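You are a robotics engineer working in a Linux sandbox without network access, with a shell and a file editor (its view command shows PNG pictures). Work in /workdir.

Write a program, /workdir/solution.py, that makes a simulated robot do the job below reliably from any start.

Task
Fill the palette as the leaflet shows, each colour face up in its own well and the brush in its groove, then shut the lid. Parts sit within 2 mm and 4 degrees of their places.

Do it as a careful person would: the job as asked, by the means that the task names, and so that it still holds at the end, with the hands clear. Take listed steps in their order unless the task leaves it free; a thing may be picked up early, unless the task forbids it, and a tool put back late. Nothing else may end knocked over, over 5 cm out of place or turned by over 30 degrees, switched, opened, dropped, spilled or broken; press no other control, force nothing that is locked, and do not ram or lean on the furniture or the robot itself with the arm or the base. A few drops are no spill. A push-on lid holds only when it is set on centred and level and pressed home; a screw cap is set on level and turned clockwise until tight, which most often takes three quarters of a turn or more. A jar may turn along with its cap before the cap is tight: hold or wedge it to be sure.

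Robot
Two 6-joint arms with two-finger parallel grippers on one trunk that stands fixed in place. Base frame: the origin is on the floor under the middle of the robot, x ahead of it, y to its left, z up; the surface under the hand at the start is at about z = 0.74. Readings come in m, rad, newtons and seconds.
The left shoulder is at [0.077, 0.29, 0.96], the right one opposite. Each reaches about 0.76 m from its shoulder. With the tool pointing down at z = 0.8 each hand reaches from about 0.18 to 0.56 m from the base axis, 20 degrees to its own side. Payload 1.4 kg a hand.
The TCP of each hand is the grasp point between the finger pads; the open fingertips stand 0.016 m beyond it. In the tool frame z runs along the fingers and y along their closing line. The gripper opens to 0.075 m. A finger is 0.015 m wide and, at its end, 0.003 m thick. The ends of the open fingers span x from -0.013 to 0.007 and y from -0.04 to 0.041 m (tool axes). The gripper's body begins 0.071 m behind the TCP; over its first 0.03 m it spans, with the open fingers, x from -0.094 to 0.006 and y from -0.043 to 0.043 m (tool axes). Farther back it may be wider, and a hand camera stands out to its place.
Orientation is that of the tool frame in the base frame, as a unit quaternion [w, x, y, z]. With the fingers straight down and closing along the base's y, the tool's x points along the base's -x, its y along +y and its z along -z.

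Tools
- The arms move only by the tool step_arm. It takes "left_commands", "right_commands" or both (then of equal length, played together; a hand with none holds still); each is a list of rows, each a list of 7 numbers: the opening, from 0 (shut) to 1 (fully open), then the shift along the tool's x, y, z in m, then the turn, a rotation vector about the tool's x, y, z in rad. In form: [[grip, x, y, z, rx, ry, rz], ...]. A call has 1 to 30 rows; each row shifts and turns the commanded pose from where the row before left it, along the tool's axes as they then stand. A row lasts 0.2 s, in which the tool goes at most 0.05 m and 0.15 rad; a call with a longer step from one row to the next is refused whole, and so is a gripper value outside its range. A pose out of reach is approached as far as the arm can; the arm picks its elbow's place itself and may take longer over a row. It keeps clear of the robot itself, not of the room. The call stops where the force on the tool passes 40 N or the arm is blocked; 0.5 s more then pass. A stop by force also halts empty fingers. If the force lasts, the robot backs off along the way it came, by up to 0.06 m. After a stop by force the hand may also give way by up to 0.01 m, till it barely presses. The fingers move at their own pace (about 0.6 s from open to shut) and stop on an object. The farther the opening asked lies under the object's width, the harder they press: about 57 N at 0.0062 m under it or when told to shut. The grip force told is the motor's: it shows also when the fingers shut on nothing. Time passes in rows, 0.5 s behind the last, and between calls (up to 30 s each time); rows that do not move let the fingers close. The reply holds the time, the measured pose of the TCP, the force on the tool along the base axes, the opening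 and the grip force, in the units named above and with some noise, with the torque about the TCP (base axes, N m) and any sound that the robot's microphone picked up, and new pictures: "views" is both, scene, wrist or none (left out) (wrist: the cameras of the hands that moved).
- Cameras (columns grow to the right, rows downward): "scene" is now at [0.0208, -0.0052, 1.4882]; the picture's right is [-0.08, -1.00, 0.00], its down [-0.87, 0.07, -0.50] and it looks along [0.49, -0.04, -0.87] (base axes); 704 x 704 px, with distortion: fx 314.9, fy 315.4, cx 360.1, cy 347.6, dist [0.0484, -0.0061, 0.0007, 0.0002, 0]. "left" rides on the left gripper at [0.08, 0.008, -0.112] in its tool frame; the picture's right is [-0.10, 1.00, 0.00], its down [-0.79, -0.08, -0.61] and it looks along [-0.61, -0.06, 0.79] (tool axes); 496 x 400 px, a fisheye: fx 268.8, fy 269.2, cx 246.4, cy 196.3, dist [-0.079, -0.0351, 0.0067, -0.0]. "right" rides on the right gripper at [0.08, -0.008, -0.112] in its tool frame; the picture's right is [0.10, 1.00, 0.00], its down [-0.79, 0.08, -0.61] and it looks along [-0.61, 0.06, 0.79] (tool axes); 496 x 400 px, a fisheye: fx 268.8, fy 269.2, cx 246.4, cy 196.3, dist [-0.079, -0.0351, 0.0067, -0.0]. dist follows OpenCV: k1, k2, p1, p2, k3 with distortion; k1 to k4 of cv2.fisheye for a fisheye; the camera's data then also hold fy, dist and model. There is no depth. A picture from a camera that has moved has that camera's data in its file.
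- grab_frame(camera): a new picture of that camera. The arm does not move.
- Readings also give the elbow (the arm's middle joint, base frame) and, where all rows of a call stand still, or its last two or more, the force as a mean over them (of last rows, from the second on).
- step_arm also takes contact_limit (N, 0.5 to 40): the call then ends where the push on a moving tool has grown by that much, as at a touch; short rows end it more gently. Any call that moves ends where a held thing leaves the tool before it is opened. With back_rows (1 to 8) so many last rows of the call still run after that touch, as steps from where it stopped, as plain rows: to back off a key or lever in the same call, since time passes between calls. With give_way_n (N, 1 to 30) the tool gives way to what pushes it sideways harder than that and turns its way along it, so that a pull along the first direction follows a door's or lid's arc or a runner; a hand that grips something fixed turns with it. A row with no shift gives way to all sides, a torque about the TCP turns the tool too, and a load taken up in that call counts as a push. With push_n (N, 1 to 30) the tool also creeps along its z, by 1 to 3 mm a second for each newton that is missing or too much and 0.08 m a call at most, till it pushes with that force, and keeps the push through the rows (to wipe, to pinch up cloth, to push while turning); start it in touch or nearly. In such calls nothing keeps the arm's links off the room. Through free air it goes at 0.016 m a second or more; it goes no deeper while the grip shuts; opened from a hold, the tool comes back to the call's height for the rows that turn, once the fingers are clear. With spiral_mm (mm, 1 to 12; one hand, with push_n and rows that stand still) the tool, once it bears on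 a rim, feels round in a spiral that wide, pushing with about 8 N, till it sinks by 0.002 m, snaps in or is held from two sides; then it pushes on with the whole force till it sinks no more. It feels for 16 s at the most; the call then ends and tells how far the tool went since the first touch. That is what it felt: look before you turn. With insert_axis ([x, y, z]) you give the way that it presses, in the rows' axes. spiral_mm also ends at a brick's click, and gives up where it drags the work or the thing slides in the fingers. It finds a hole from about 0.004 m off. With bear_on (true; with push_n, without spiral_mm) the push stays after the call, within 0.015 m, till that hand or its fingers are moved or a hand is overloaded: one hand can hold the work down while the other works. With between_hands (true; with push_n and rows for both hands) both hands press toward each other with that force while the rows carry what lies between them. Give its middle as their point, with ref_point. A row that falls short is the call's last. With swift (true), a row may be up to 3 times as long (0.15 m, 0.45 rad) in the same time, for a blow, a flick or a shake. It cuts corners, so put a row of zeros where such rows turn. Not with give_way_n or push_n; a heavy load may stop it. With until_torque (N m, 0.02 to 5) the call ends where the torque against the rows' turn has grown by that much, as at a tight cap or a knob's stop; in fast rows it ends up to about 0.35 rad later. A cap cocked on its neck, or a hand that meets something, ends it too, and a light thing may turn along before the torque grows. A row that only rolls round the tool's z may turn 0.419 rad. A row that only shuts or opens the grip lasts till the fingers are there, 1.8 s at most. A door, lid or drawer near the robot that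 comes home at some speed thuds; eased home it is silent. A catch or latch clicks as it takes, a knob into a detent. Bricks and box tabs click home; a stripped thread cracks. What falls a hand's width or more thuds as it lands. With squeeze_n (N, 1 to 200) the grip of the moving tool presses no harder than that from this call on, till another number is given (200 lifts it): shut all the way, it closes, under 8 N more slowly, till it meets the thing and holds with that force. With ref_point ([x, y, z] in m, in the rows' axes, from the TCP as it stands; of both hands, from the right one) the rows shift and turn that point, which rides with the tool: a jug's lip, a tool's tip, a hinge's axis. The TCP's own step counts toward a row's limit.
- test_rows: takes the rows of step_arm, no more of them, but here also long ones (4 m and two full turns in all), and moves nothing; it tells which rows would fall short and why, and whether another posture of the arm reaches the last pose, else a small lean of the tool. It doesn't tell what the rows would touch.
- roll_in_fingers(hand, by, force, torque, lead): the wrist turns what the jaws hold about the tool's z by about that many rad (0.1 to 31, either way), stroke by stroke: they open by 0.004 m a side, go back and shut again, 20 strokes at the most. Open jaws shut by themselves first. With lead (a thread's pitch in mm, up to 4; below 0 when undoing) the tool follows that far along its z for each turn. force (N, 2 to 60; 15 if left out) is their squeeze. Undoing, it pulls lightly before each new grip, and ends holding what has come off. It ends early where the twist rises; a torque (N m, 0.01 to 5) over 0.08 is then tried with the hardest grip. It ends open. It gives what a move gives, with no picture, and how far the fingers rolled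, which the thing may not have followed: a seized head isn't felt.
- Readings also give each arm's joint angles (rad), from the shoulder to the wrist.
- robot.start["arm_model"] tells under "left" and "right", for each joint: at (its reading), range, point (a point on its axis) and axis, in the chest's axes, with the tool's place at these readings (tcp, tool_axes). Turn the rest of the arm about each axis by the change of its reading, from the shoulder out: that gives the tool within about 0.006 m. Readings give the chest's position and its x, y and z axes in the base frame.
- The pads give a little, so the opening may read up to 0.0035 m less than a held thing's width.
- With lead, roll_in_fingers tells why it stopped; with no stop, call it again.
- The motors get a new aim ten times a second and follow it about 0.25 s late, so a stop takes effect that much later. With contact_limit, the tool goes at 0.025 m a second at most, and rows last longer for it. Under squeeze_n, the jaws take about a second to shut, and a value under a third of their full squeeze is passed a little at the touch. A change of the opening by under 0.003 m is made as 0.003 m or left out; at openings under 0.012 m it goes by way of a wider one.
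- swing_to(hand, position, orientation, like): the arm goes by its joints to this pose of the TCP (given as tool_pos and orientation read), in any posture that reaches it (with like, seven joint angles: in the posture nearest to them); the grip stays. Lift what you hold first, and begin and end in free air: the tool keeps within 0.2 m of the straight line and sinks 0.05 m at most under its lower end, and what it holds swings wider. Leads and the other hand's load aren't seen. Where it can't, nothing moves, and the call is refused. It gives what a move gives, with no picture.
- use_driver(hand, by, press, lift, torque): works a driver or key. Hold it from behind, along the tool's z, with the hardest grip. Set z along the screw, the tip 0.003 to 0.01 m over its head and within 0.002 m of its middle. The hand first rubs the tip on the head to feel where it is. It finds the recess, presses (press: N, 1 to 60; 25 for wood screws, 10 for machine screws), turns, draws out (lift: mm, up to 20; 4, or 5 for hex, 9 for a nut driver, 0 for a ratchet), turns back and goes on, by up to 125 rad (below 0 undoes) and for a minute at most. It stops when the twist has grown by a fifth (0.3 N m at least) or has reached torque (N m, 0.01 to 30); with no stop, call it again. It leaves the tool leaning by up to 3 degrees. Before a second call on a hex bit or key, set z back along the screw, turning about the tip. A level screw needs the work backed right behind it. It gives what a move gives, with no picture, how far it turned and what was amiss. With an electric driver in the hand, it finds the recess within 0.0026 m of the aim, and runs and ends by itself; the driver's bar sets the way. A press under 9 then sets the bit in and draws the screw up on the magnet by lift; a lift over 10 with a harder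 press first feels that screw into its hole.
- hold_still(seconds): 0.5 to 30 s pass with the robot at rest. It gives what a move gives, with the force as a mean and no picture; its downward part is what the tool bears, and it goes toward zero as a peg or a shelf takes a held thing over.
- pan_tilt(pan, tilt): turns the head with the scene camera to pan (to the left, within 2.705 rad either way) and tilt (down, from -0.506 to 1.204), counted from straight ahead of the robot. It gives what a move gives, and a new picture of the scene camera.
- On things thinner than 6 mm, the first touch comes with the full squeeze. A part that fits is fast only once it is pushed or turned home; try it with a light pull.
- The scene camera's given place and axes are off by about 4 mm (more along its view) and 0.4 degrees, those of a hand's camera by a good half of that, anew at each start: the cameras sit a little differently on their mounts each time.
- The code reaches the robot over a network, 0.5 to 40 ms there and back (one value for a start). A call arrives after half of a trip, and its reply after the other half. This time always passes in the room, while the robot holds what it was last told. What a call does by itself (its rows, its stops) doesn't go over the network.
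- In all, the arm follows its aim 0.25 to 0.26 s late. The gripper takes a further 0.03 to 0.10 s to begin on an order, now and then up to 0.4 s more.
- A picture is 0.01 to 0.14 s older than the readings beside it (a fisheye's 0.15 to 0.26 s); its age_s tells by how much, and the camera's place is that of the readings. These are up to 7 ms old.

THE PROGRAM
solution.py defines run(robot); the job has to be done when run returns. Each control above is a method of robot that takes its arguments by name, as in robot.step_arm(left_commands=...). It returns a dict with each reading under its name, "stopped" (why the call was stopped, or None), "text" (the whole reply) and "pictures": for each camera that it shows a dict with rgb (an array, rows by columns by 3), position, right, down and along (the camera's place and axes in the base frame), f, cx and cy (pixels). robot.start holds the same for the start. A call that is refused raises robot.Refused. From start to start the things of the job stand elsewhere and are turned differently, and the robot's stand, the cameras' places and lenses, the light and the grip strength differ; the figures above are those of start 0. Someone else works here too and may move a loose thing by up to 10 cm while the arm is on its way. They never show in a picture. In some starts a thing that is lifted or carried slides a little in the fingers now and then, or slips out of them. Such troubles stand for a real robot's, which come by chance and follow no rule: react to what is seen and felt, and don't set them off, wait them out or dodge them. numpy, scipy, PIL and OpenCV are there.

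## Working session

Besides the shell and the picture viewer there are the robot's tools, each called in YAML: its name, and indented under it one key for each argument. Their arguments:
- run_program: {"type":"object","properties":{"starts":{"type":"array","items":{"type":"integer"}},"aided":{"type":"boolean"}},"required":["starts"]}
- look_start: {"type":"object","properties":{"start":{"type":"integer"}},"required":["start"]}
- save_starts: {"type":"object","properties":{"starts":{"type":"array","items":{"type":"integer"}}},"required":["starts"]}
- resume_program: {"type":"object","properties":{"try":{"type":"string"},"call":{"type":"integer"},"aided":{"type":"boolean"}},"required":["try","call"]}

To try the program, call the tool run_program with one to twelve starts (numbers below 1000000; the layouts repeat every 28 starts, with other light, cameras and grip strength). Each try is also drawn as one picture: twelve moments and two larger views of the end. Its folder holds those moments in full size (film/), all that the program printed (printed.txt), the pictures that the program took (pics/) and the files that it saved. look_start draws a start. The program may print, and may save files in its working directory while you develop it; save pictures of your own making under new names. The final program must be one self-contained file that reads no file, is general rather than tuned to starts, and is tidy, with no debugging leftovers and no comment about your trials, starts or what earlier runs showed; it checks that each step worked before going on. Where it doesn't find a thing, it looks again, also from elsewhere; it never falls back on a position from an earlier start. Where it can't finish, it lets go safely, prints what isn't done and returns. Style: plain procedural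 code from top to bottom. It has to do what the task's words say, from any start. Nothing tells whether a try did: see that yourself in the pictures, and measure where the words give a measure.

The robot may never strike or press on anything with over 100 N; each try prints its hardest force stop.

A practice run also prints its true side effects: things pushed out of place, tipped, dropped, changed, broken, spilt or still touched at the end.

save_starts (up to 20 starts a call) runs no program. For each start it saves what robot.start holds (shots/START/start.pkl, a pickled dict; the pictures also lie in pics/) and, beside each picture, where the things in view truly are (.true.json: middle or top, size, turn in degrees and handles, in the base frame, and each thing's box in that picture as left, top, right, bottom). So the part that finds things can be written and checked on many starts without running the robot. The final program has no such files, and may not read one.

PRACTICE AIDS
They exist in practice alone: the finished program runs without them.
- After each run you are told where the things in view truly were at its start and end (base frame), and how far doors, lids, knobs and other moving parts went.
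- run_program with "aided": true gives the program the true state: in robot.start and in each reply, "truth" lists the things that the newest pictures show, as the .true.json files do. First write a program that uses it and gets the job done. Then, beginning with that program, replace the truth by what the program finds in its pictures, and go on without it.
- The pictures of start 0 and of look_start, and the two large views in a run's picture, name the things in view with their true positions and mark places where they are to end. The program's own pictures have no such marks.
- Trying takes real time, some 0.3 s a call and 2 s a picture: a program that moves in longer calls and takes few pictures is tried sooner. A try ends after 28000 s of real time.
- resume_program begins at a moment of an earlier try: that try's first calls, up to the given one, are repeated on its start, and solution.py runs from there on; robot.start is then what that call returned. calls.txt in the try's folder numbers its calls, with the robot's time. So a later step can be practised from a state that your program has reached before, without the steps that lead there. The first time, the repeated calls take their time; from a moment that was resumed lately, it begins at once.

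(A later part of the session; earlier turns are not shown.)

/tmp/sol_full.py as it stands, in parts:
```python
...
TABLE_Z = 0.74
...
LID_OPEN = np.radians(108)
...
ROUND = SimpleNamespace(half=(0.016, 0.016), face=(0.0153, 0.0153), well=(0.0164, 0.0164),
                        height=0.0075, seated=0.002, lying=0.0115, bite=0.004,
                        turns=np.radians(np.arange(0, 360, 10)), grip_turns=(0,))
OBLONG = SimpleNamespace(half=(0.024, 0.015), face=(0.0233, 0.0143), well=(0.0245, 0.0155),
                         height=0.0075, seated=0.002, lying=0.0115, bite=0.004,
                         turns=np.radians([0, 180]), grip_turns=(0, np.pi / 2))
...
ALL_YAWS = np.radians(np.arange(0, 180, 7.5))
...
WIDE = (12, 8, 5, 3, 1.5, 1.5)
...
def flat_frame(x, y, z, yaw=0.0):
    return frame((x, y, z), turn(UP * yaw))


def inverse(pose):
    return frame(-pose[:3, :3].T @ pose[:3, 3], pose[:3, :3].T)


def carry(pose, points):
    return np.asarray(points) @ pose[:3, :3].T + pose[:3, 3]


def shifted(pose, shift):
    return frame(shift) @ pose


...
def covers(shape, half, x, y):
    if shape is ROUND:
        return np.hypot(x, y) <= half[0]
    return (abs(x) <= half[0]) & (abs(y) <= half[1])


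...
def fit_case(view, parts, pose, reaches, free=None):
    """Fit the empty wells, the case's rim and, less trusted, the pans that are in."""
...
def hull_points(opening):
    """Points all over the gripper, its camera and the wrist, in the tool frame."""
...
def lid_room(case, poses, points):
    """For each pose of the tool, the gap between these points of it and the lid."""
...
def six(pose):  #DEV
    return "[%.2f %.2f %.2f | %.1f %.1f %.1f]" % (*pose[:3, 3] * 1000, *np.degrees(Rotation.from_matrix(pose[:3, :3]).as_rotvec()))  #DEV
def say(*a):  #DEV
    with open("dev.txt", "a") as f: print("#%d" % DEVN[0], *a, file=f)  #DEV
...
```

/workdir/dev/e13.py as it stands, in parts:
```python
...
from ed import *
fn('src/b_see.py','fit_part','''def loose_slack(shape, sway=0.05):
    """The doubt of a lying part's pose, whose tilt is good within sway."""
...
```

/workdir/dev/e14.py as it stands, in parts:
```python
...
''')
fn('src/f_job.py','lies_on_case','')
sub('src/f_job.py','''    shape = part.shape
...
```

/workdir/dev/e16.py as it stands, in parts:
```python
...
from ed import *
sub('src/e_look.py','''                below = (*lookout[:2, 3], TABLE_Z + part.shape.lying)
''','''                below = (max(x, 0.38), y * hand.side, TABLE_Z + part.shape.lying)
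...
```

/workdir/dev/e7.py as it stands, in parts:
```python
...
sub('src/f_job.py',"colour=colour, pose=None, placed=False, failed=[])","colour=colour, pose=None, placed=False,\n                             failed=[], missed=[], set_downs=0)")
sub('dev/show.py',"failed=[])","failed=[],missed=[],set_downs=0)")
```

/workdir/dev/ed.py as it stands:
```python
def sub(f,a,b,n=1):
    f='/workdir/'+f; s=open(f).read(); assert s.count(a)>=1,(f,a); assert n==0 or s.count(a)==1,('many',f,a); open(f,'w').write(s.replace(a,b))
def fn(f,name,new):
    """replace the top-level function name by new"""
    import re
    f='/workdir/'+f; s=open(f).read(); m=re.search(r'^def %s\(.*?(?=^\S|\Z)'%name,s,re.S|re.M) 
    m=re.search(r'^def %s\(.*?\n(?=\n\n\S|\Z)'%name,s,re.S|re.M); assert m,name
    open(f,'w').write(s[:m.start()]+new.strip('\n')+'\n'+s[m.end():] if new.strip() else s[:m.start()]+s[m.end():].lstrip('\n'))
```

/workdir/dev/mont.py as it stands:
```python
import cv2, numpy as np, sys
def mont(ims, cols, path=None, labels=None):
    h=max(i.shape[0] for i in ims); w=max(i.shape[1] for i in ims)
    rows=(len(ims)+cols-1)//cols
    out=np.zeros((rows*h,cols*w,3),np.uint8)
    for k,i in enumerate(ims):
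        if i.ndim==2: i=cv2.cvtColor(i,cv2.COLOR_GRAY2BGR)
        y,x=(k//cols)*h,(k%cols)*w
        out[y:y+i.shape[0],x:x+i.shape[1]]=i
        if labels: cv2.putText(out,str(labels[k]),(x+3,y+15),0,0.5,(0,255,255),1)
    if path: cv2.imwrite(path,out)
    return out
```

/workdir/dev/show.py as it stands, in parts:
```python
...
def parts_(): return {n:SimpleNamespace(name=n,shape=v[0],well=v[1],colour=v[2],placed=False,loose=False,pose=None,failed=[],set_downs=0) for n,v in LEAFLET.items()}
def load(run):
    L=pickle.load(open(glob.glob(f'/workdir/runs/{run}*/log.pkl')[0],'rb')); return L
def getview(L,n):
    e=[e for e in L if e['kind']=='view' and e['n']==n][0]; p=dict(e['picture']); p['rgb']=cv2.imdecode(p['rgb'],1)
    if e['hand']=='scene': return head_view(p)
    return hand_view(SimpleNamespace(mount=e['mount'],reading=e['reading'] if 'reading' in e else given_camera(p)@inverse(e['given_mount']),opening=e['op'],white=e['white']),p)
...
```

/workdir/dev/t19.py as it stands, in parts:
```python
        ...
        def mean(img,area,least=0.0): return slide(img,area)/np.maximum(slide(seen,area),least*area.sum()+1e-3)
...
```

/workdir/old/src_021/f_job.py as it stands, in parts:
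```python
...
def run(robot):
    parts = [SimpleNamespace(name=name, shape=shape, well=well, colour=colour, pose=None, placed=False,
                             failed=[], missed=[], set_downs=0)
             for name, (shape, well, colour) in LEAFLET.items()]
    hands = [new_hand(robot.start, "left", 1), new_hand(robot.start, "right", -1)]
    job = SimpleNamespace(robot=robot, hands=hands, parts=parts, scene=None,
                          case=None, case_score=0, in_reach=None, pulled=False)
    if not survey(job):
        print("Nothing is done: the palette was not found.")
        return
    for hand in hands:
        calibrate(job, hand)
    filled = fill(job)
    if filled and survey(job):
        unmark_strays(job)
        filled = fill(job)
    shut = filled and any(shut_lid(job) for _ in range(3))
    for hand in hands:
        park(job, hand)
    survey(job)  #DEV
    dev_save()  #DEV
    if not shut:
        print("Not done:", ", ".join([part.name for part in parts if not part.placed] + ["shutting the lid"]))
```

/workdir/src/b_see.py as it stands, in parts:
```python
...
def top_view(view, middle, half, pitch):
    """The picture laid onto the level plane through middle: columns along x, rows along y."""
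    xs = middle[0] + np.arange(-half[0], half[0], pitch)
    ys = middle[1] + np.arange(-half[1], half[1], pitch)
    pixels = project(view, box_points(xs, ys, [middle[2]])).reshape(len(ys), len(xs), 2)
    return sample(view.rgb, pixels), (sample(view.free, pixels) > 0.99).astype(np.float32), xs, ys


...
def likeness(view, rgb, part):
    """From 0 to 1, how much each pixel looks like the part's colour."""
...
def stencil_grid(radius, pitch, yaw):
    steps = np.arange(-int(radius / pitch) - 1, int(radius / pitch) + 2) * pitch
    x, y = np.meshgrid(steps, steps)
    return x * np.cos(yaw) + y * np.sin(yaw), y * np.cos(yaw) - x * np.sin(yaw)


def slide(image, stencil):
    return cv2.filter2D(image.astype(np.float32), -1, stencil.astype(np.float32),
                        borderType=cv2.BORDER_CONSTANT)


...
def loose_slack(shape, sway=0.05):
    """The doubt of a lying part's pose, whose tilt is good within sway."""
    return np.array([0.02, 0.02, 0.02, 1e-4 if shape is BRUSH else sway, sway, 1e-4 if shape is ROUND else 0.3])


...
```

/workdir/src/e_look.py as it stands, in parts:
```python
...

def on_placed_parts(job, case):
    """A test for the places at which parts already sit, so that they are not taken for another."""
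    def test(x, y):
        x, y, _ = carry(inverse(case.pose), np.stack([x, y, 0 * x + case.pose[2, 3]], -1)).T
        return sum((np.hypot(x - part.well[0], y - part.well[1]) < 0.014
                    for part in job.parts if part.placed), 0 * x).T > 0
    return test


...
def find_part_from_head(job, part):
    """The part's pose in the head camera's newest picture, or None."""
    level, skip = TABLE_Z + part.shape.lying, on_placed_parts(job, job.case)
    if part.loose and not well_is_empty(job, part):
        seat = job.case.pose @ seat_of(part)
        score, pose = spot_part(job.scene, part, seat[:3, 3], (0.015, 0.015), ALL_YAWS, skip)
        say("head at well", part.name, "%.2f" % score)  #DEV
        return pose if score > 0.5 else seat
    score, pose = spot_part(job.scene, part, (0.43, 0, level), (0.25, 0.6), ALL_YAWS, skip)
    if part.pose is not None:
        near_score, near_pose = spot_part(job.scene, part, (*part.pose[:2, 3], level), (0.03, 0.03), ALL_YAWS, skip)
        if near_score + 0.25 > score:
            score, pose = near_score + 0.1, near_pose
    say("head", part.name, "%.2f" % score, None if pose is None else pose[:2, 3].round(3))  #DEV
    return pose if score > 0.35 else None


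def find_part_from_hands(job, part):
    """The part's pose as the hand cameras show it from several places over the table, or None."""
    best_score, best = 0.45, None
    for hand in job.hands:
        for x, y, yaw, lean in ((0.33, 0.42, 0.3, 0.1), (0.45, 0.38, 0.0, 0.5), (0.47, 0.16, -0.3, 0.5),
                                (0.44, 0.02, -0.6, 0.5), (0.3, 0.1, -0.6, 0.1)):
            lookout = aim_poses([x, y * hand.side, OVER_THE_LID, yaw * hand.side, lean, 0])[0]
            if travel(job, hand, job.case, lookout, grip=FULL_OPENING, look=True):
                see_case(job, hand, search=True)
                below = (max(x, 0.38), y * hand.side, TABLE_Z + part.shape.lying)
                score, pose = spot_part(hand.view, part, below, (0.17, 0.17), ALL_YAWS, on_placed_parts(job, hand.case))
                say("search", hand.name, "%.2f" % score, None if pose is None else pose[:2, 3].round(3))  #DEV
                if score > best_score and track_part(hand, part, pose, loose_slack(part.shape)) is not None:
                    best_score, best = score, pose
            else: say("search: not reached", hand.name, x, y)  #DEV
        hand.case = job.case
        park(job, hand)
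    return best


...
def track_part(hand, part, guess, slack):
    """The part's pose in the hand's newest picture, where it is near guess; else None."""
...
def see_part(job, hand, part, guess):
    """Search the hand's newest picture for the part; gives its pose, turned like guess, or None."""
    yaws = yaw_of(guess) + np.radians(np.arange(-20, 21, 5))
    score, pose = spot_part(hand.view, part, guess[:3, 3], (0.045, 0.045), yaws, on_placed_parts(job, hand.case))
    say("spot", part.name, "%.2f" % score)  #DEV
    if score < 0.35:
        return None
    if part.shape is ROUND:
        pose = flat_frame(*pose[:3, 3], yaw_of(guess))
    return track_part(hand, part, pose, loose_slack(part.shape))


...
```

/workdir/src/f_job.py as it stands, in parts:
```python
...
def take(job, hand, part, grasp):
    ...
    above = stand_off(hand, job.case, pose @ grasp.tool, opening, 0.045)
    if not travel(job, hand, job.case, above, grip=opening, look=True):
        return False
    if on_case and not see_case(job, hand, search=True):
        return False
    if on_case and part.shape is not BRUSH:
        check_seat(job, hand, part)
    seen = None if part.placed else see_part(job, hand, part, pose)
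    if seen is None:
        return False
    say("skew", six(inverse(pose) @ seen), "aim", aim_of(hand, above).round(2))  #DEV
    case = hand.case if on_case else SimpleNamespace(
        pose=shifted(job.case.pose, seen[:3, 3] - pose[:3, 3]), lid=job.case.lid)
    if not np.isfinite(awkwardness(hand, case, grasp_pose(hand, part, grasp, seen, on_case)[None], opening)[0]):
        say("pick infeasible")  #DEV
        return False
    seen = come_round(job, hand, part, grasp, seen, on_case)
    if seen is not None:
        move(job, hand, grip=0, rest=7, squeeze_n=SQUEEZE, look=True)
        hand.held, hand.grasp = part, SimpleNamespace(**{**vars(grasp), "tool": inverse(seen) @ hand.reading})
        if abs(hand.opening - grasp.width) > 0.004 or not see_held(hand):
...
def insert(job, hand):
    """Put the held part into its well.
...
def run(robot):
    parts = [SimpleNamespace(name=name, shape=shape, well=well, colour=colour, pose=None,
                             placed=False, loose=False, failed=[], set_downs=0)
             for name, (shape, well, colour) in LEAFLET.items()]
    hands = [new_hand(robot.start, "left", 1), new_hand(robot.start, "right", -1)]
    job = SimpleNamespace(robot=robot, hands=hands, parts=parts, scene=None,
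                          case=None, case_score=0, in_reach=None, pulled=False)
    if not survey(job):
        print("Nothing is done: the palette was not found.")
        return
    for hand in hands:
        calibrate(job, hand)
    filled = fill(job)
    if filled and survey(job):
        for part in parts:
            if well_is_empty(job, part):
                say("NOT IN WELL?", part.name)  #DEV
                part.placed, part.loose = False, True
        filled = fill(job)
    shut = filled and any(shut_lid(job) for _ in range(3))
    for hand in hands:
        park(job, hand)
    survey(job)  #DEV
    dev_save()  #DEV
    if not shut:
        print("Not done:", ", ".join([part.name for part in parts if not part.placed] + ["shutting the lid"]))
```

View /workdir/view/a.png

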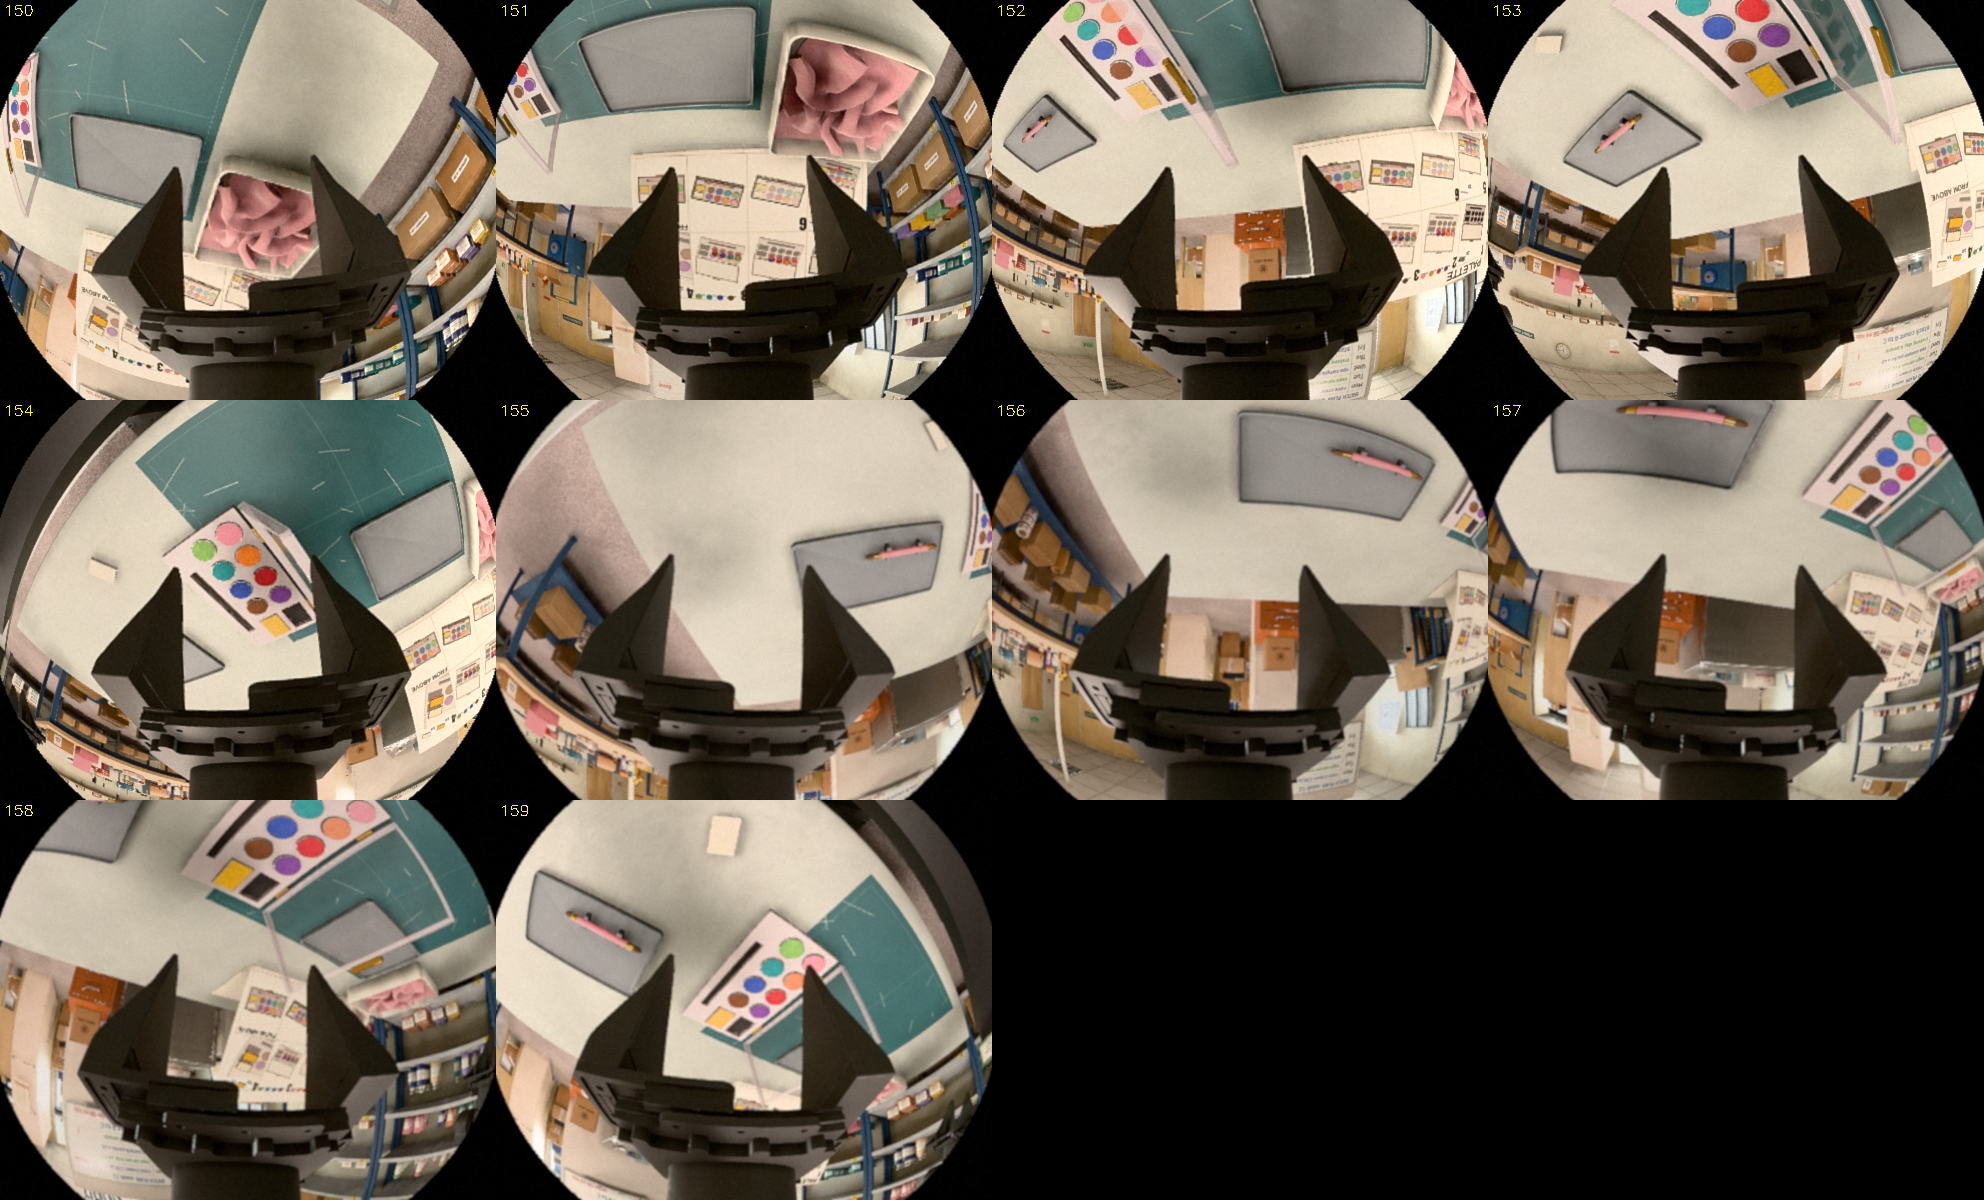

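```bash
cd /workdir && cat dev/ed.py && cat > dev/e17.py <<'E'
import sys; sys.path.insert(0,'dev')
from ed import *
fn('src/b_see.py','spot_part','''def seen_mean(image, seen, area, least):
    """The image's mean over what is seen of the sliding area; it fades where less than the share least is."""
    return slide(image, area) / np.maximum(slide(seen, area), least * area.sum())


def framed(top, seen, face, x, y):
    """From 0 to 1, how clearly an even oblong is brighter than its rim on all four sides."""
    level = np.log(top.mean(-1) + 0.05) * seen
    core = covers(OBLONG, np.subtract(face, 0.003), x, y)
    inside = seen_mean(level, seen, core, 0.01)
    spread = np.sqrt(np.maximum(seen_mean(level ** 2, seen, core, 0.01) - inside ** 2, 0))
    sides = [(sign * across > face[axis]) & (sign * across < face[axis] + 0.005) & (abs(along) < face[1 - axis])
             for axis, (across, along) in enumerate(((x, y), (y, x))) for sign in (-1, 1)]
    steps = np.maximum([inside * seen_mean(seen, seen, side, 0.3) - seen_mean(level, seen, side, 0.3)
                        for side in sides], 0)
    step = np.sqrt(steps.min(0) * steps.mean(0))
    return step / (step + 0.01 + 10 * spread)


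def spot_part(view, part, middle, half, yaws, doubt):
    """Best match of the part's shape and colour near middle, less doubt(x, y), as (score, pose)."""
    shape = part.shape
    pitch = 0.0015 if view.near else 0.002
    border = shape.half[0] + 0.01
    top, seen, xs, ys = top_view(view, middle, np.add(half, border), pitch)
    like = likeness(view, top, part) * seen
    outside = (abs(xs - middle[0]) > half[0]) | (abs(ys - middle[1]) > half[1])[:, None]
    handicap = outside + doubt(*np.meshgrid(xs, ys))
    best = (0.0, None)
    for yaw in ([0.0] if shape is ROUND else yaws):
        x, y = stencil_grid(np.hypot(*shape.face) + 0.012, pitch, yaw)
        around = covers(shape, np.add(shape.face, 0.008), x, y)
        around &= ~covers(shape, np.add(shape.face, 0.002), x, y)
        inside = seen_mean(like, seen, covers(shape, np.subtract(shape.face, 0.001), x, y), 0.6)
        score = inside - seen_mean(like, seen, around, 0.3)
        if part.name == "cream":  # On a white ground only its outline may show.
            score = np.maximum(score, np.minimum(2 * inside, 1) * framed(top, seen, shape.face, x, y))
        score = cv2.GaussianBlur(score, (0, 0), 0.7) - handicap
        row, column = np.unravel_index(score.argmax(), score.shape)
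        if score[row, column] > best[0]:
            best = (score[row, column], flat_frame(xs[column], ys[row], middle[2], yaw))
    return best
''')
fn('src/e_look.py','on_placed_parts','''def doubt_of(job, case, part, missed=()):
    """How much a match for the part is doubted at each place.

    Parts that are in must not be taken for it, nor the case's blank corners for the cream pan,
    and a place is doubted more for each close look that has missed the part there.
    """
    decoys = [(*other.well, 0.014) for other in job.parts if other.placed]
    decoys += [(x, -0.041, 0.018) for x in (-0.094, 0.094) if part.name == "cream"]
    places = [(*carry(case.pose, [x, y, 0])[:2], radius, 1.0) for x, y, radius in decoys]
    places += [(*pose[:2, 3], 0.025, 0.1) for pose in missed]
    return lambda x, y: sum(weight * (np.hypot(x - a, y - b) < radius) for a, b, radius, weight in places)
''')
sub('src/e_look.py','''    level, skip = TABLE_Z + part.shape.lying, on_placed_parts(job, job.case)
''','''    level, doubt = TABLE_Z + part.shape.lying, doubt_of(job, job.case, part, part.missed)
''')
sub('src/e_look.py','ALL_YAWS, skip)','ALL_YAWS, doubt)',0)
sub('src/e_look.py','''                score, pose = spot_part(hand.view, part, below, (0.17, 0.17), ALL_YAWS, on_placed_parts(job, hand.case))
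''','''                doubt = doubt_of(job, hand.case, part, part.missed)
                score, pose = spot_part(hand.view, part, below, (0.17, 0.17), ALL_YAWS, doubt)
''')
sub('src/e_look.py','yaws, on_placed_parts(job, hand.case))','yaws, doubt_of(job, hand.case, part))')
sub('src/f_job.py','failed=[], set_downs=0)','failed=[], missed=[], set_downs=0)')
sub('src/f_job.py','''    if seen is None:
        return False
    say("skew"''','''    if seen is None:
        part.missed.append(pose)
        return False
    part.missed = []
    say("skew"''')
sub('dev/show.py','failed=[],','failed=[],missed=[],')
E
python dev/e17.py && python - <<'E'
import sys; sys.path.insert(0,'dev')
from show import *
L=load('027_start178'); P=parts_()
for p in P.values(): p.placed=p.name not in('cream','brush')
job=SimpleNamespace(parts=list(P.values())); part=P['cream']
case=SimpleNamespace(pose=flat_frame(0.442,0.018,0.751,np.radians(2)))
for n in (139,146,147,148,149):
    t=time.time(); s,p=spot_part(getview(L,n),part,(0.43,0,0.7515),(0.25,0.6),ALL_YAWS,doubt_of(job,case,part)); print(n,round(s,2),p[:2,3].round(3),round(time.time()-t,1))
for n,(x,y) in zip(range(150,160),[(x,y*s) for s in (1,-1) for x,y in ((0.33,0.42),(0.45,0.38),(0.47,0.16),(0.44,0.02),(0.3,0.1))]):
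    v=getview(L,n); s,p=spot_part(v,part,(max(x,.38),y,0.7515),(0.17,0.17),ALL_YAWS,doubt_of(job,case,part)); 
    print(n,round(s,2),p[:2,3].round(3), track_part(SimpleNamespace(view=v),part,p,loose_slack(part.shape)) is not None)
E
rm -f dev.txt
```

```text
def sub(f,a,b,n=1):
    f='/workdir/'+f; s=open(f).read(); assert s.count(a)>=1,(f,a); assert n==0 or s.count(a)==1,('many',f,a); open(f,'w').write(s.replace(a,b))
def fn(f,name,new):
    """replace the top-level function name by new"""
    import re
    f='/workdir/'+f; s=open(f).read(); m=re.search(r'^def %s\(.*?(?=^\S|\Z)'%name,s,re.S|re.M) 
    m=re.search(r'^def %s\(.*?\n(?=\n\n\S|\Z)'%name,s,re.S|re.M); assert m,name
    open(f,'w').write(s[:m.start()]+new.strip('\n')+'\n'+s[m.end():] if new.strip() else s[:m.start()]+s[m.end():].lstrip('\n'))
139 0.76 [ 0.49  -0.342] 7.2
146 0.55 [ 0.29 -0.14] 7.0
147 0.57 [ 0.29  -0.138] 7.2
148 0.6 [ 0.292 -0.142] 6.7
149 0.46 [ 0.29  -0.138] 7.1
150 0.63 [0.503 0.486] False
151 0.61 [0.515 0.515] True
152 0.34 [0.386 0.082] False
153 0.27 [0.419 0.037] False
154 0.32 [0.409 0.082] True
155 0.25 [ 0.466 -0.25 ] False
156 0.31 [ 0.465 -0.233] False
157 0.36 [ 0.521 -0.029] False
158 0.48 [0.343 0.036] False
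159 0.68 [ 0.28  -0.148] True
```

```bash
cd /workdir && grep -n -A45 "== brown" runs/027_start180/dev.txt | cut -c1-150 | head -75; grep -h "touch \[" runs/02[57]_*/dev.txt | awk '{gsub(/\[/,""); print $5}' | sort -n | awk '{a[NR]=$1} END{for(p=0;p<=100;p+=5) printf "%s ", a[int(1+(NR-1)*p/100)]; print NR}'
```

```text
95:#74 == brown left turn 0.0 lean 40 stop [14.6 10.4  0.6]
96-#75 spot brown 0.92
97-#75 skew [2.21 -3.73 -2.97 | 2.2 0.9 -0.0] aim [ 0.5   0.16  0.79 -1.92  0.7   0.  ]
98-#76 STOPPED HIGH 0.007893643493672713
99-#76 hardest 6.7
100-#77 head brown 0.52 [0.5   0.134]
101:#77 == brown left turn 0.0 lean 40 stop [16.8 12.7  0.6]
102-#78 spot brown 0.92
103-#78 skew [0.65 -6.25 -2.52 | 2.2 0.7 -0.0] aim [ 0.5   0.15  0.79 -1.92  0.7   0.  ]
104-#79 STOPPED HIGH 0.0085637513316699
105-#80 head brown 0.50 [0.5   0.134]
106:#80 == brown left turn 0.0 lean 40 stop [18.2 14.   0.6]
107-#81 spot brown 0.92
108-#81 skew [1.48 -6.43 -3.20 | 2.1 0.6 -0.0] aim [ 0.5   0.15  0.79 -1.92  0.7   0.  ]
109-#82 STOPPED HIGH 0.007580856386287815
110-#83 head brown 0.47 [0.498 0.136]
111:#83 == brown left turn 0.0 lean 40 stop [18.9 14.7  0.6]
112-#84 spot brown 0.92
113-#84 skew [3.05 -3.91 -3.50 | 2.1 0.4 -0.0] aim [ 0.5   0.16  0.79 -1.92  0.7   0.  ]
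114-#85 STOPPED HIGH 0.007210761889537675
115-#86 head brown 0.39 [0.498 0.134]
116-#87 spot case 0.58
117-#87 search left 0.10 [0.499 0.56 ]
118-#88 spot case 0.58
119-#88 search left 0.03 [0.604 0.379]
120-#89 search left 0.98 [0.505 0.132]
121-#90 search left 0.40 [0.462 0.015]
122-#91 search left 0.97 [0.502 0.125]
123-#92 search right 0.16 [ 0.435 -0.322]
124-#93 search right 0.15 [ 0.437 -0.318]
125-#94 search right 0.15 [0.577 0.009]
126-#95 search right 0.90 [0.501 0.144]
127-#96 search right 0.32 [0.463 0.048]
128:#96 == brown left turn 0.0 lean 40 stop [21.7 17.5  0.6]
129-#97 spot brown 0.93
130-#97 skew [1.17 -11.99 -3.49 | 2.0 0.4 -0.0] aim [ 0.51  0.15  0.79 -1.92  0.7   0.  ]
131-#99 touch [-17.32 1.41 5.44 | 0.4 -0.0 0.0] F 2.2 cmd [-2.1 -2.3 -6.5]
132-#100 round [1.4 0.9 0.7] [4, 4]
133-#101 BAD GRIP 0.0
134-#102 head brown 0.47 [0.499 0.132]
135:#102 == brown left turn 0.0 lean 5 stop [23.7 16.5  0.6]
136-#103 spot brown 0.13
137-#104 head brown 0.48 [0.499 0.132]
138:#104 == brown left turn 0.0 lean 5 stop [23.8 18.   0.6]
139-#105 spot brown 0.25
140-#106 head brown 0.48 [0.499 0.132]
141:#106 == brown left turn 0.0 lean 45 stop [23.7 19.1  0.6]
142-#107 spot brown 0.93
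143-#107 skew [-1.23 -3.26 -2.08 | 2.2 0.4 0.0] aim [ 0.52  0.15  0.79 -1.57  0.79  0.  ]
144-#108 STOPPED HIGH 0.007870945100826464
145-#109 head brown 0.42 [0.497 0.132]
146:#109 == brown left turn 0.0 lean 5 stop [24.2 18.3  0.6]
147-#110 spot brown 0.52
148-#110 FIT brown 0 [0.53 0.58 0.53]
149-#111 head brown 0.42 [0.499 0.13 ]
150-#112 spot case 0.54
151-#112 search left 0.14 [0.496 0.562]
152-#113 spot case 0.62
153-#113 search left 0.02 [0.619 0.508]
154-#114 search left 0.98 [0.505 0.129]
155-#115 search left 0.39 [0.463 0.018]
156-#116 search left 0.98 [0.502 0.12 ]
157-#117 search right 0.17 [ 0.435 -0.322]
158-#118 search right 0.17 [ 0.439 -0.318]
159-#119 search right 0.16 [0.576 0.009]
160-#120 search right 0.91 [0.501 0.144]
161-#121 search right 0.31 [0.465 0.045]
162:#121 == brown left turn 0.0 lean 40 stop [25.4 21.2  0.6]
163-#122 spot brown 0.92
164-#122 skew [-0.44 -12.70 -2.87 | 2.3 0.7 -0.0] aim [ 0.52  0.15  0.79 -1.92  0.7   0.  ]
165-#124 touch [-18.91 1.45 5.99 | 0.0 -0.2 -0.0] F 2.4 cmd [-1.4 -2.2 -7.8]
166-#125 round [0.2 1.6 1.6] [5, 9]
167-#126 round [ 0.3 -0.1  0.3] [9, 2]
168-#127 BAD GRIP 0.0
169-#128 head brown 0.49 [0.497 0.129]
-6.49 -1.16 -0.89 -0.67 -0.30 -0.11 0.11 0.29 0.46 0.61 0.72 0.83 0.92 1.06 1.24 1.44 1.67 1.97 2.20 2.61 5.99 300
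```

```bash
cd /workdir && python dev/show.py 027_start180 "[75,76,98,99,100,101]" 2 "(130,110)"; grep -c "STOPPED HIGH" runs/02[3-7]_*/dev.txt | grep -v ":0"; grep -n -A14 "^#128 head brown" runs/027_start180/dev.txt | cut -c1-150
```

```text
runs/027_start180/dev.txt:5
169:#128 head brown 0.49 [0.497 0.129]
170-#128 == brown left turn 0.0 lean 5 stop [27.3 17.9  0.6]
171-#129 spot brown 0.68
172-#129 FIT brown 0 [0.61 0.66 0.61]
173-#129 skew [-1.16 4.81 -1.71 | -0.8 -0.4 0.0] aim [ 0.5   0.14  0.79  1.05 -0.09 -0.  ]
174-#131 touch [-1.14 0.11 0.57 | -0.8 -1.0 -0.0] F 2.4 cmd [ 0.1 -0.7 -7.4]
175-#132 round [-0.7  0.  -1.1] [4, 6]
176-#133 shut 0.0305 [1.13 0.00 0.84 | 0.0 0.1 0.0] range -0.2
177-#133 spot cost 1.1 0.0 0.6 right
178-#133 set down at [ 0.28  0.02  0.74  0.   -0.09  0.  ]
179-#135 head brown 0.90 [0.295 0.03 ]
180-#135 == brown right turn 0.0 lean 20  [1.2 0.  0.6]
181-#136 spot brown 0.95
182-#136 skew [3.71 2.06 0.12 | -0.7 0.9 -0.0] aim [ 0.3   0.03  0.79  1.75  0.35 -0.  ]
183-#138 touch [1.46 0.10 -1.75 | 0.2 -0.3 -0.0] F 5.7 cmd [-0.7 -1.6 -8.1]
```

View /workdir/view/a.png

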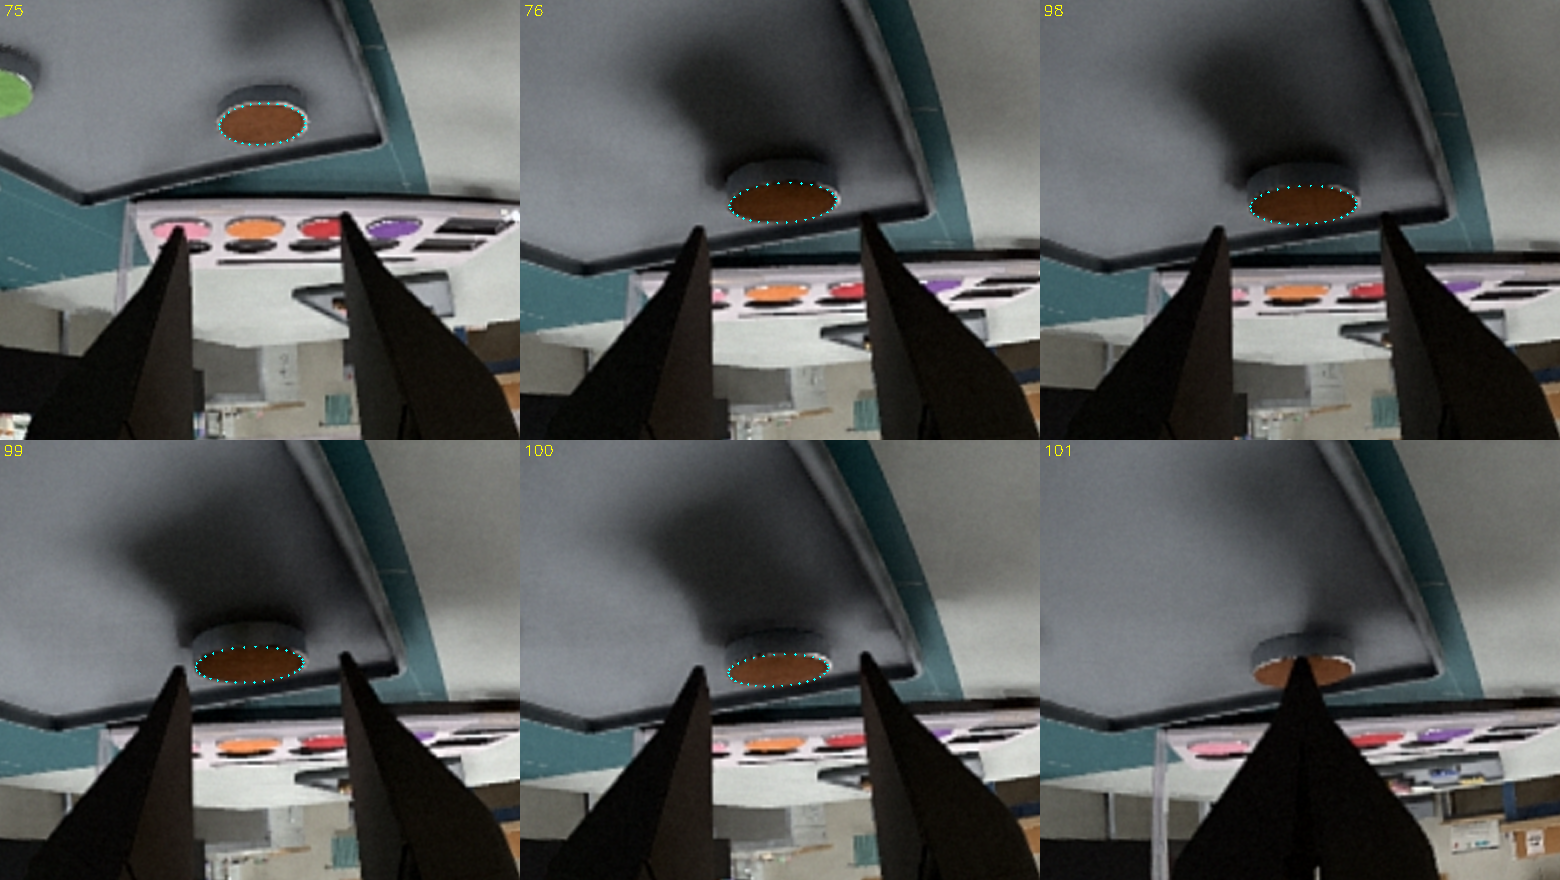

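```bash
cd /workdir && python - <<'E'
import sys; sys.path.insert(0,'dev')
from show import *
L=load('027_start180'); P=parts_()
for n in ('purple','red','orange','pink'): P[n].placed=True
t=[e['truth'] for e in L if e['kind']=='call' and e['truth']]
def truth_at(n):
    i=[k for k,e in enumerate(L) if e['kind']=='view' and e['n']==n][0]
    t=[e['truth'] for e in L[:i] if e['kind']=='call' and e['truth']][-1]; return t['things'] if isinstance(t,dict) else t
for n in (75,76,98,99,100):
    T=truth_at(n); c=[x for x in T if x['name']=='palette case'][0]; C=flat_frame(*c['centre'][:2],0.751,np.radians(c['yaw']))
    pan=min([x for x in T if x['name'].endswith('pan')],key=lambda x:np.hypot(x['centre'][0]-0.5,x['centre'][1]-0.134))
    v=getview(L,n); f=[e for e in L if e['kind']=='part' and e['n']==n][0]['pose']
    guess=shifted(C,f[:3,3]-np.r_[pan['centre'][:2],0.7515])
    pose,share=fit_case(v,list(P.values()),guess,WIDE)
    case=SimpleNamespace(pose=pose,lid=LID_OPEN); H=hull_points(v.opening)
    r=[lid_room(case,v.tool[None],h[None])[0] for h in H]
    print(n,'share %.2f'%share,six(inverse(guess)@pose),'room guess %.1f fit %.1f'%(lid_room(SimpleNamespace(pose=guess,lid=LID_OPEN),v.tool[None],H)[0]*1000,min(r)*1000),H[np.argmin(r)].round(3),'pan in case',carry(inverse(C),pan['centre']).round(3))
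    if n==75: print([ (x['name'],x['centre'],x['size'],x['yaw']) for x in T if not x['name'].endswith('pan')])
E
grep -H -A3 "touch \[" runs/02[3-7]_*/dev.txt | awk '/touch \[/{l=$0; gsub(/\[/,"",l); split(l,a," "); p=(a[5]>3.2||a[5]<-3)?4:0} p>0{print; p--}' | cut -c6-130
```

```text
75 share 0.98 [-3.19 -0.47 -0.38 | 1.5 -1.9 -1.5] room guess 44.6 fit 45.6 [-0.051 -0.038 -0.034] pan in case [-0.056  0.147 -0.003]
023_start13/dev.txt:#117 touch [-7.79 -0.15 4.10 | -0.0 -0.2 -0.0] F 9.9 cmd [ -2.3  -2.4 -11.9]
023_start13/dev.txt-#118 round [ 0.5  0.8 -0.6] [7, 4]
023_start13/dev.txt-#119 shut 0.0304 [2.27 0.26 0.91 | -0.4 0.4 0.4] range 8.4
023_start13/dev.txt-#120 case skew [5.05 5.34 -0.40 | -0.1 -2.2 -1.5] 0.96 aim [ 0.59 -0.06  0.78  0.06  0.49  0.02] cost 2.1
023_start16/dev.txt:#146 touch [1.80 2.21 -4.15 | 0.4 1.3 1.1] F 1.7 cmd [-0.9 -0.1 -9.9]
023_start16/dev.txt-#147 round [-0.2  0.3 -2.2] [4, 5]
023_start16/dev.txt-#148 round [1.1 0.1 0.4] [5, 4]
023_start16/dev.txt-#149 shut 0.0468 [0.06 0.29 -0.43 | 0.5 -0.3 0.3] range -5.0
023_start16/dev.txt:#155 touch [2.04 0.85 -7.10 | 1.5 -1.0 1.2] F 9.3 cmd [-0.3  1.4 -7.6]
023_start16/dev.txt-#156 round [-0.1 -0.3 -0.2] [4, 5]
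023_start16/dev.txt-#157 shut 0.029 [-0.93 -0.46 0.34 | -0.3 -0.4 0.1] range -5.7
023_start16/dev.txt-#158 case skew [5.27 -7.28 -4.95 | 0.4 -4.3 -2.3] 0.96 aim [0.51 0.08 0.79 0.12 0.15 0.01] cost 5.1
024_start115/dev.txt:#158 touch [1.88 -0.38 -4.54 | -0.2 0.1 -0.0] F 3.9 cmd [ 1.  -0.4 -9.5]
024_start115/dev.txt-#159 round [-0.2 -0.1 -0.9] [5, 6]
024_start115/dev.txt-#160 shut 0.0292 [0.07 0.02 0.72 | -0.4 -0.3 -0.1] range -4.9
024_start115/dev.txt-#160 spot cost 1.7 0.0 0.6 left
024_start116/dev.txt:#84 touch [-6.41 1.31 5.95 | -0.4 0.5 -0.0] F 3.4 cmd [ -0.2  -1.8 -14. ]
024_start116/dev.txt-#85 round [-0.6  0.3  0.3] [6, 10]
024_start116/dev.txt-#86 shut 0.0304 [0.76 -0.09 -0.21 | 0.2 1.2 0.3] range 6.9
024_start116/dev.txt-#86 spot cost 1.7 0.7 0.6 right
024_start116/dev.txt:#116 touch [-5.61 0.98 3.82 | 0.0 -0.1 -0.0] F 3.0 cmd [ -3.   -1.1 -12.9]
024_start116/dev.txt-#117 round [-0.9 -1.2 -0.2] [7, 8]
024_start116/dev.txt-#118 shut 0.0306 [0.76 0.19 0.17 | -1.4 -1.0 0.1] range 8.3
024_start116/dev.txt-#119 spot case 0.31
024_start116/dev.txt:#131 touch [-4.40 -0.65 3.28 | -0.8 0.4 -0.0] F 7.5 cmd [ -1.2   0.2 -11.3]
024_start116/dev.txt-#132 round [-0.6 -1.  -0.1] [6, 7]
024_start116/dev.txt-#133 shut 0.0304 [0.50 0.20 -1.34 | 1.3 0.7 -0.1] range 5.8
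024_start116/dev.txt-#134 case skew [3.77 -6.61 -2.86 | -2.7 -0.1 4.2] 0.93 aim [ 0.53 -0.04  0.79  0.05  0.41 -0.02] cost 0.
024_start122/dev.txt:#79 touch [3.11 1.18 -3.90 | 0.3 0.3 0.0] F 3.4 cmd [ -0.5  -1.5 -10.6]
024_start122/dev.txt-#80 round [-0.1  1.9 -1.5] [5, 3]
024_start122/dev.txt-#81 round [ 0.3 -0.1 -0. ] [3, 5]
024_start122/dev.txt-#82 shut 0.0303 [0.53 -0.31 -0.67 | 0.3 -0.5 0.2] range -2.7
024_start127/dev.txt:#87 touch [-33.18 -0.10 14.46 | 0.1 -0.1 0.0] F 11.9 cmd [ -4.9   0.1 -34.7]
024_start127/dev.txt-#88 round [-0.9  2.  -2. ] [10, 9]
024_start127/dev.txt-#89 round [-0.9 -0.2 -1. ] [9, 5]
024_start127/dev.txt-#90 BAD GRIP 0.0
024_start127/dev.txt:#181 touch [3.51 2.13 -4.08 | -0.3 -0.5 -0.2] F 3.2 cmd [-11.   10.9 -20.1]
024_start127/dev.txt-#182 round [-0.9  0.5  0. ] [4, 8]
024_start127/dev.txt-#183 shut 0.029 [1.01 0.27 -0.92 | 0.2 -1.3 -0.6] range -4.7
024_start127/dev.txt-#184 case skew [15.37 3.59 -3.63 | 1.4 -5.1 0.1] 0.99 aim [ 0.37 -0.2   0.79  0.19 -0.11 -0.03] cost 4.2
024_start129/dev.txt:#152 touch [-6.70 0.11 5.37 | 0.4 0.5 0.0] F 7.7 cmd [  0.4  -0.3 -12.7]
024_start129/dev.txt-#153 round [-0.8  0.1 -1.2] [6, 7]
024_start129/dev.txt-#154 shut 0.0302 [1.46 0.29 -0.46 | -0.5 0.9 -0.1] range 6.6
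024_start129/dev.txt-#155 case skew [3.80 -8.09 1.14 | 4.2 0.7 3.6] 0.99 aim [ 0.55 -0.11  0.79  0.14  0.36 -0.05] cost 0.7
024_start133/dev.txt:#77 touch [-9.11 -0.70 7.80 | -0.2 0.7 0.0] F 6.1 cmd [ -0.2  -1.2 -16.8]
024_start133/dev.txt-#78 round [-0.6 -1.1  0.5] [5, 5]
024_start133/dev.txt-#79 BAD GRIP 0.0
024_start133/dev.txt-#80 head blue 1.05 [ 0.52  -0.118]
024_start133/dev.txt:#83 touch [-4.48 -0.68 4.20 | -0.4 0.7 -0.0] F 4.8 cmd [ -0.   -0.4 -12.7]
024_start133/dev.txt-#84 round [-0.1  0.1 -0.3] [7, 6]
024_start133/dev.txt-#85 BAD GRIP 0.0
024_start133/dev.txt-#86 head blue 1.05 [ 0.52  -0.118]
024_start138/dev.txt:#84 touch [-3.82 0.75 3.30 | -0.2 0.0 -0.0] F 3.8 cmd [  0.1   1.3 -10.9]
024_start138/dev.txt-#85 round [-1.5  0.3 -1.2] [5, 10]
024_start138/dev.txt-#86 shut 0.0304 [1.45 0.13 1.49 | 0.5 -1.7 0.5] range 8.4
024_start138/dev.txt-#86 spot cost 0.9 0.5 0.0 right
024_start138/dev.txt:#91 touch [-1.51 -0.30 3.50 | -1.3 0.2 -0.0] F 4.3 cmd [ -1.1  -1.2 -10.2]
024_start138/dev.txt-#92 round [ 0.3 -0.2  1.1] [6, 9]
024_start138/dev.txt-#93 shut 0.0304 [-0.47 -0.26 -0.91 | -0.2 -1.0 -0.1] range 4.0
024_start138/dev.txt-#94 case skew [-5.11 -2.14 -0.37 | 0.0 0.1 -0.2] 0.97 aim [ 0.53 -0.14  0.79  2.02 -0.1   0.  ] cost 0.1
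025_start145/dev.txt:#49 touch [3.18 -0.61 -6.49 | 1.0 -1.2 -0.0] F 4.1 cmd [-0.9 -1.  -9.6]
025_start145/dev.txt-#50 round [-0.5 -0.8 -0.5] [5, 8]
025_start145/dev.txt-#51 shut 0.0304 [0.47 -0.23 0.14 | 0.1 -1.1 -0.2] range -2.1
025_start145/dev.txt-#51 spot cost 0.4 0.0 0.0 right
025_start146/dev.txt:#84 touch [-4.30 -0.18 4.39 | -0.0 -0.2 0.0] F 4.4 cmd [ -1.5  -1.6 -12.5]
025_start146/dev.txt-#85 round [0.2 0.1 2. ] [7, 10]
025_start146/dev.txt-#86 round [-0.1 -0.4  0.6] [10, 2]
025_start146/dev.txt-#87 shut 0.0307 [-0.44 0.03 0.24 | -0.2 -0.4 0.1] range 9.1
027_start144/dev.txt:#118 touch [-2.93 -0.06 4.08 | -0.1 -0.6 -0.0] F 11.2 cmd [ 1.4  1.4 -9.1]
027_start144/dev.txt-#119 round [-0.2 -0.1 -0.6] [7, 5]
027_start144/dev.txt-#120 shut 0.0305 [0.25 0.00 -0.58 | 0.0 -0.7 0.0] range 4.7
027_start144/dev.txt-#121 FIT teal 1 [0.71 0.94 0.71]
027_start145/dev.txt:#60 touch [0.98 -0.22 -3.75 | 0.5 -0.8 0.0] F 3.5 cmd [-1.  -0.8 -9.4]
027_start145/dev.txt-#61 round [0.2 0.9 0.2] [4, 8]
027_start145/dev.txt-#62 shut 0.0303 [0.18 0.00 -1.27 | 0.0 -0.9 0.0] range -3.3
027_start145/dev.txt-#63 case skew [0.28 11.56 1.62 | 0.5 0.7 4.5] 0.95 aim [ 0.51 -0.09  0.79  2.32 -0.12 -0.01] cost 4.0
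027_start158/dev.txt:#64 touch [-7.71 0.52 5.82 | -0.7 -0.1 -0.0] F 4.9 cmd [-1.1  3.7 -7.6]
027_start158/dev.txt-#65 round [ 0.8 -0.2 -0.6] [5, 4]
027_start158/dev.txt-#66 BAD GRIP 0.0
027_start158/dev.txt-#67 head brown 0.86 [0.47  0.166]
027_start163/dev.txt:#91 touch [-3.31 -0.30 4.35 | 0.2 0.3 0.0] F 4.8 cmd [ -1.7   1.5 -11.7]
027_start163/dev.txt-#92 round [-0.  0.  0.] [5, 8]
027_start163/dev.txt-#93 BAD GRIP 0.0
027_start163/dev.txt-#94 head blue 1.04 [ 0.522 -0.212]
027_start170/dev.txt:#87 touch [-1.62 0.08 3.31 | -0.1 0.5 0.0] F 3.5 cmd [-1.2  1.3 -9.6]
027_start170/dev.txt-#88 round [1.  1.1 1.4] [4, 10]
027_start170/dev.txt-#89 round [ 0.9  0.8 -0.6] [10, 3]
027_start170/dev.txt-#90 shut 0.0302 [-0.99 0.00 0.61 | 0.0 0.7 0.0] range 2.3
027_start171/dev.txt:#102 touch [-2.06 0.28 5.21 | 1.5 1.2 -0.0] F 4.8 cmd [ -0.6   0.5 -12.6]
027_start171/dev.txt-#103 round [-0.1 -0.1 -1.3] [5, 6]
027_start171/dev.txt-#104 shut 0.0306 [0.10 0.00 1.12 | 0.0 -0.4 0.0] range 3.9
027_start171/dev.txt-#105 case skew [6.13 8.17 3.62 | 4.6 -1.3 1.4] 0.90 aim [ 0.44  0.08  0.79 -2.39 -0.13 -0.05] cost 0.1
027_start180/dev.txt:#99 touch [-17.32 1.41 5.44 | 0.4 -0.0 0.0] F 2.2 cmd [-2.1 -2.3 -6.5]
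027_start180/dev.txt-#100 round [1.4 0.9 0.7] [4, 4]
027_start180/dev.txt-#101 BAD GRIP 0.0
027_start180/dev.txt-#102 head brown 0.47 [0.499 0.132]
027_start180/dev.txt:#124 touch [-18.91 1.45 5.99 | 0.0 -0.2 -0.0] F 2.4 cmd [-1.4 -2.2 -7.8]
027_start180/dev.txt-#125 round [0.2 1.6 1.6] [5, 9]
027_start180/dev.txt-#126 round [ 0.3 -0.1  0.3] [9, 2]
027_start180/dev.txt-#127 BAD GRIP 0.0
027_start183/dev.txt:#140 touch [-1.15 0.84 3.28 | 0.3 0.0 0.1] F 3.3 cmd [ 2.6 -1.5 -9.7]
027_start183/dev.txt-#141 round [ 0.3  0.5 -0.9] [5, 3]
027_start183/dev.txt-#142 shut 0.0289 [-0.41 0.00 -0.01 | 0.0 -0.2 0.0] range 2.3
027_start183/dev.txt-#143 case skew [8.86 4.67 -6.91 | 1.3 -5.2 -0.2] 0.99 aim [ 0.36 -0.18  0.79  0.18 -0.   -0.02] cost 0.0Traceback (most recent call last):
  File "<stdin>", line 18, in <module>
KeyError: 'size'
```

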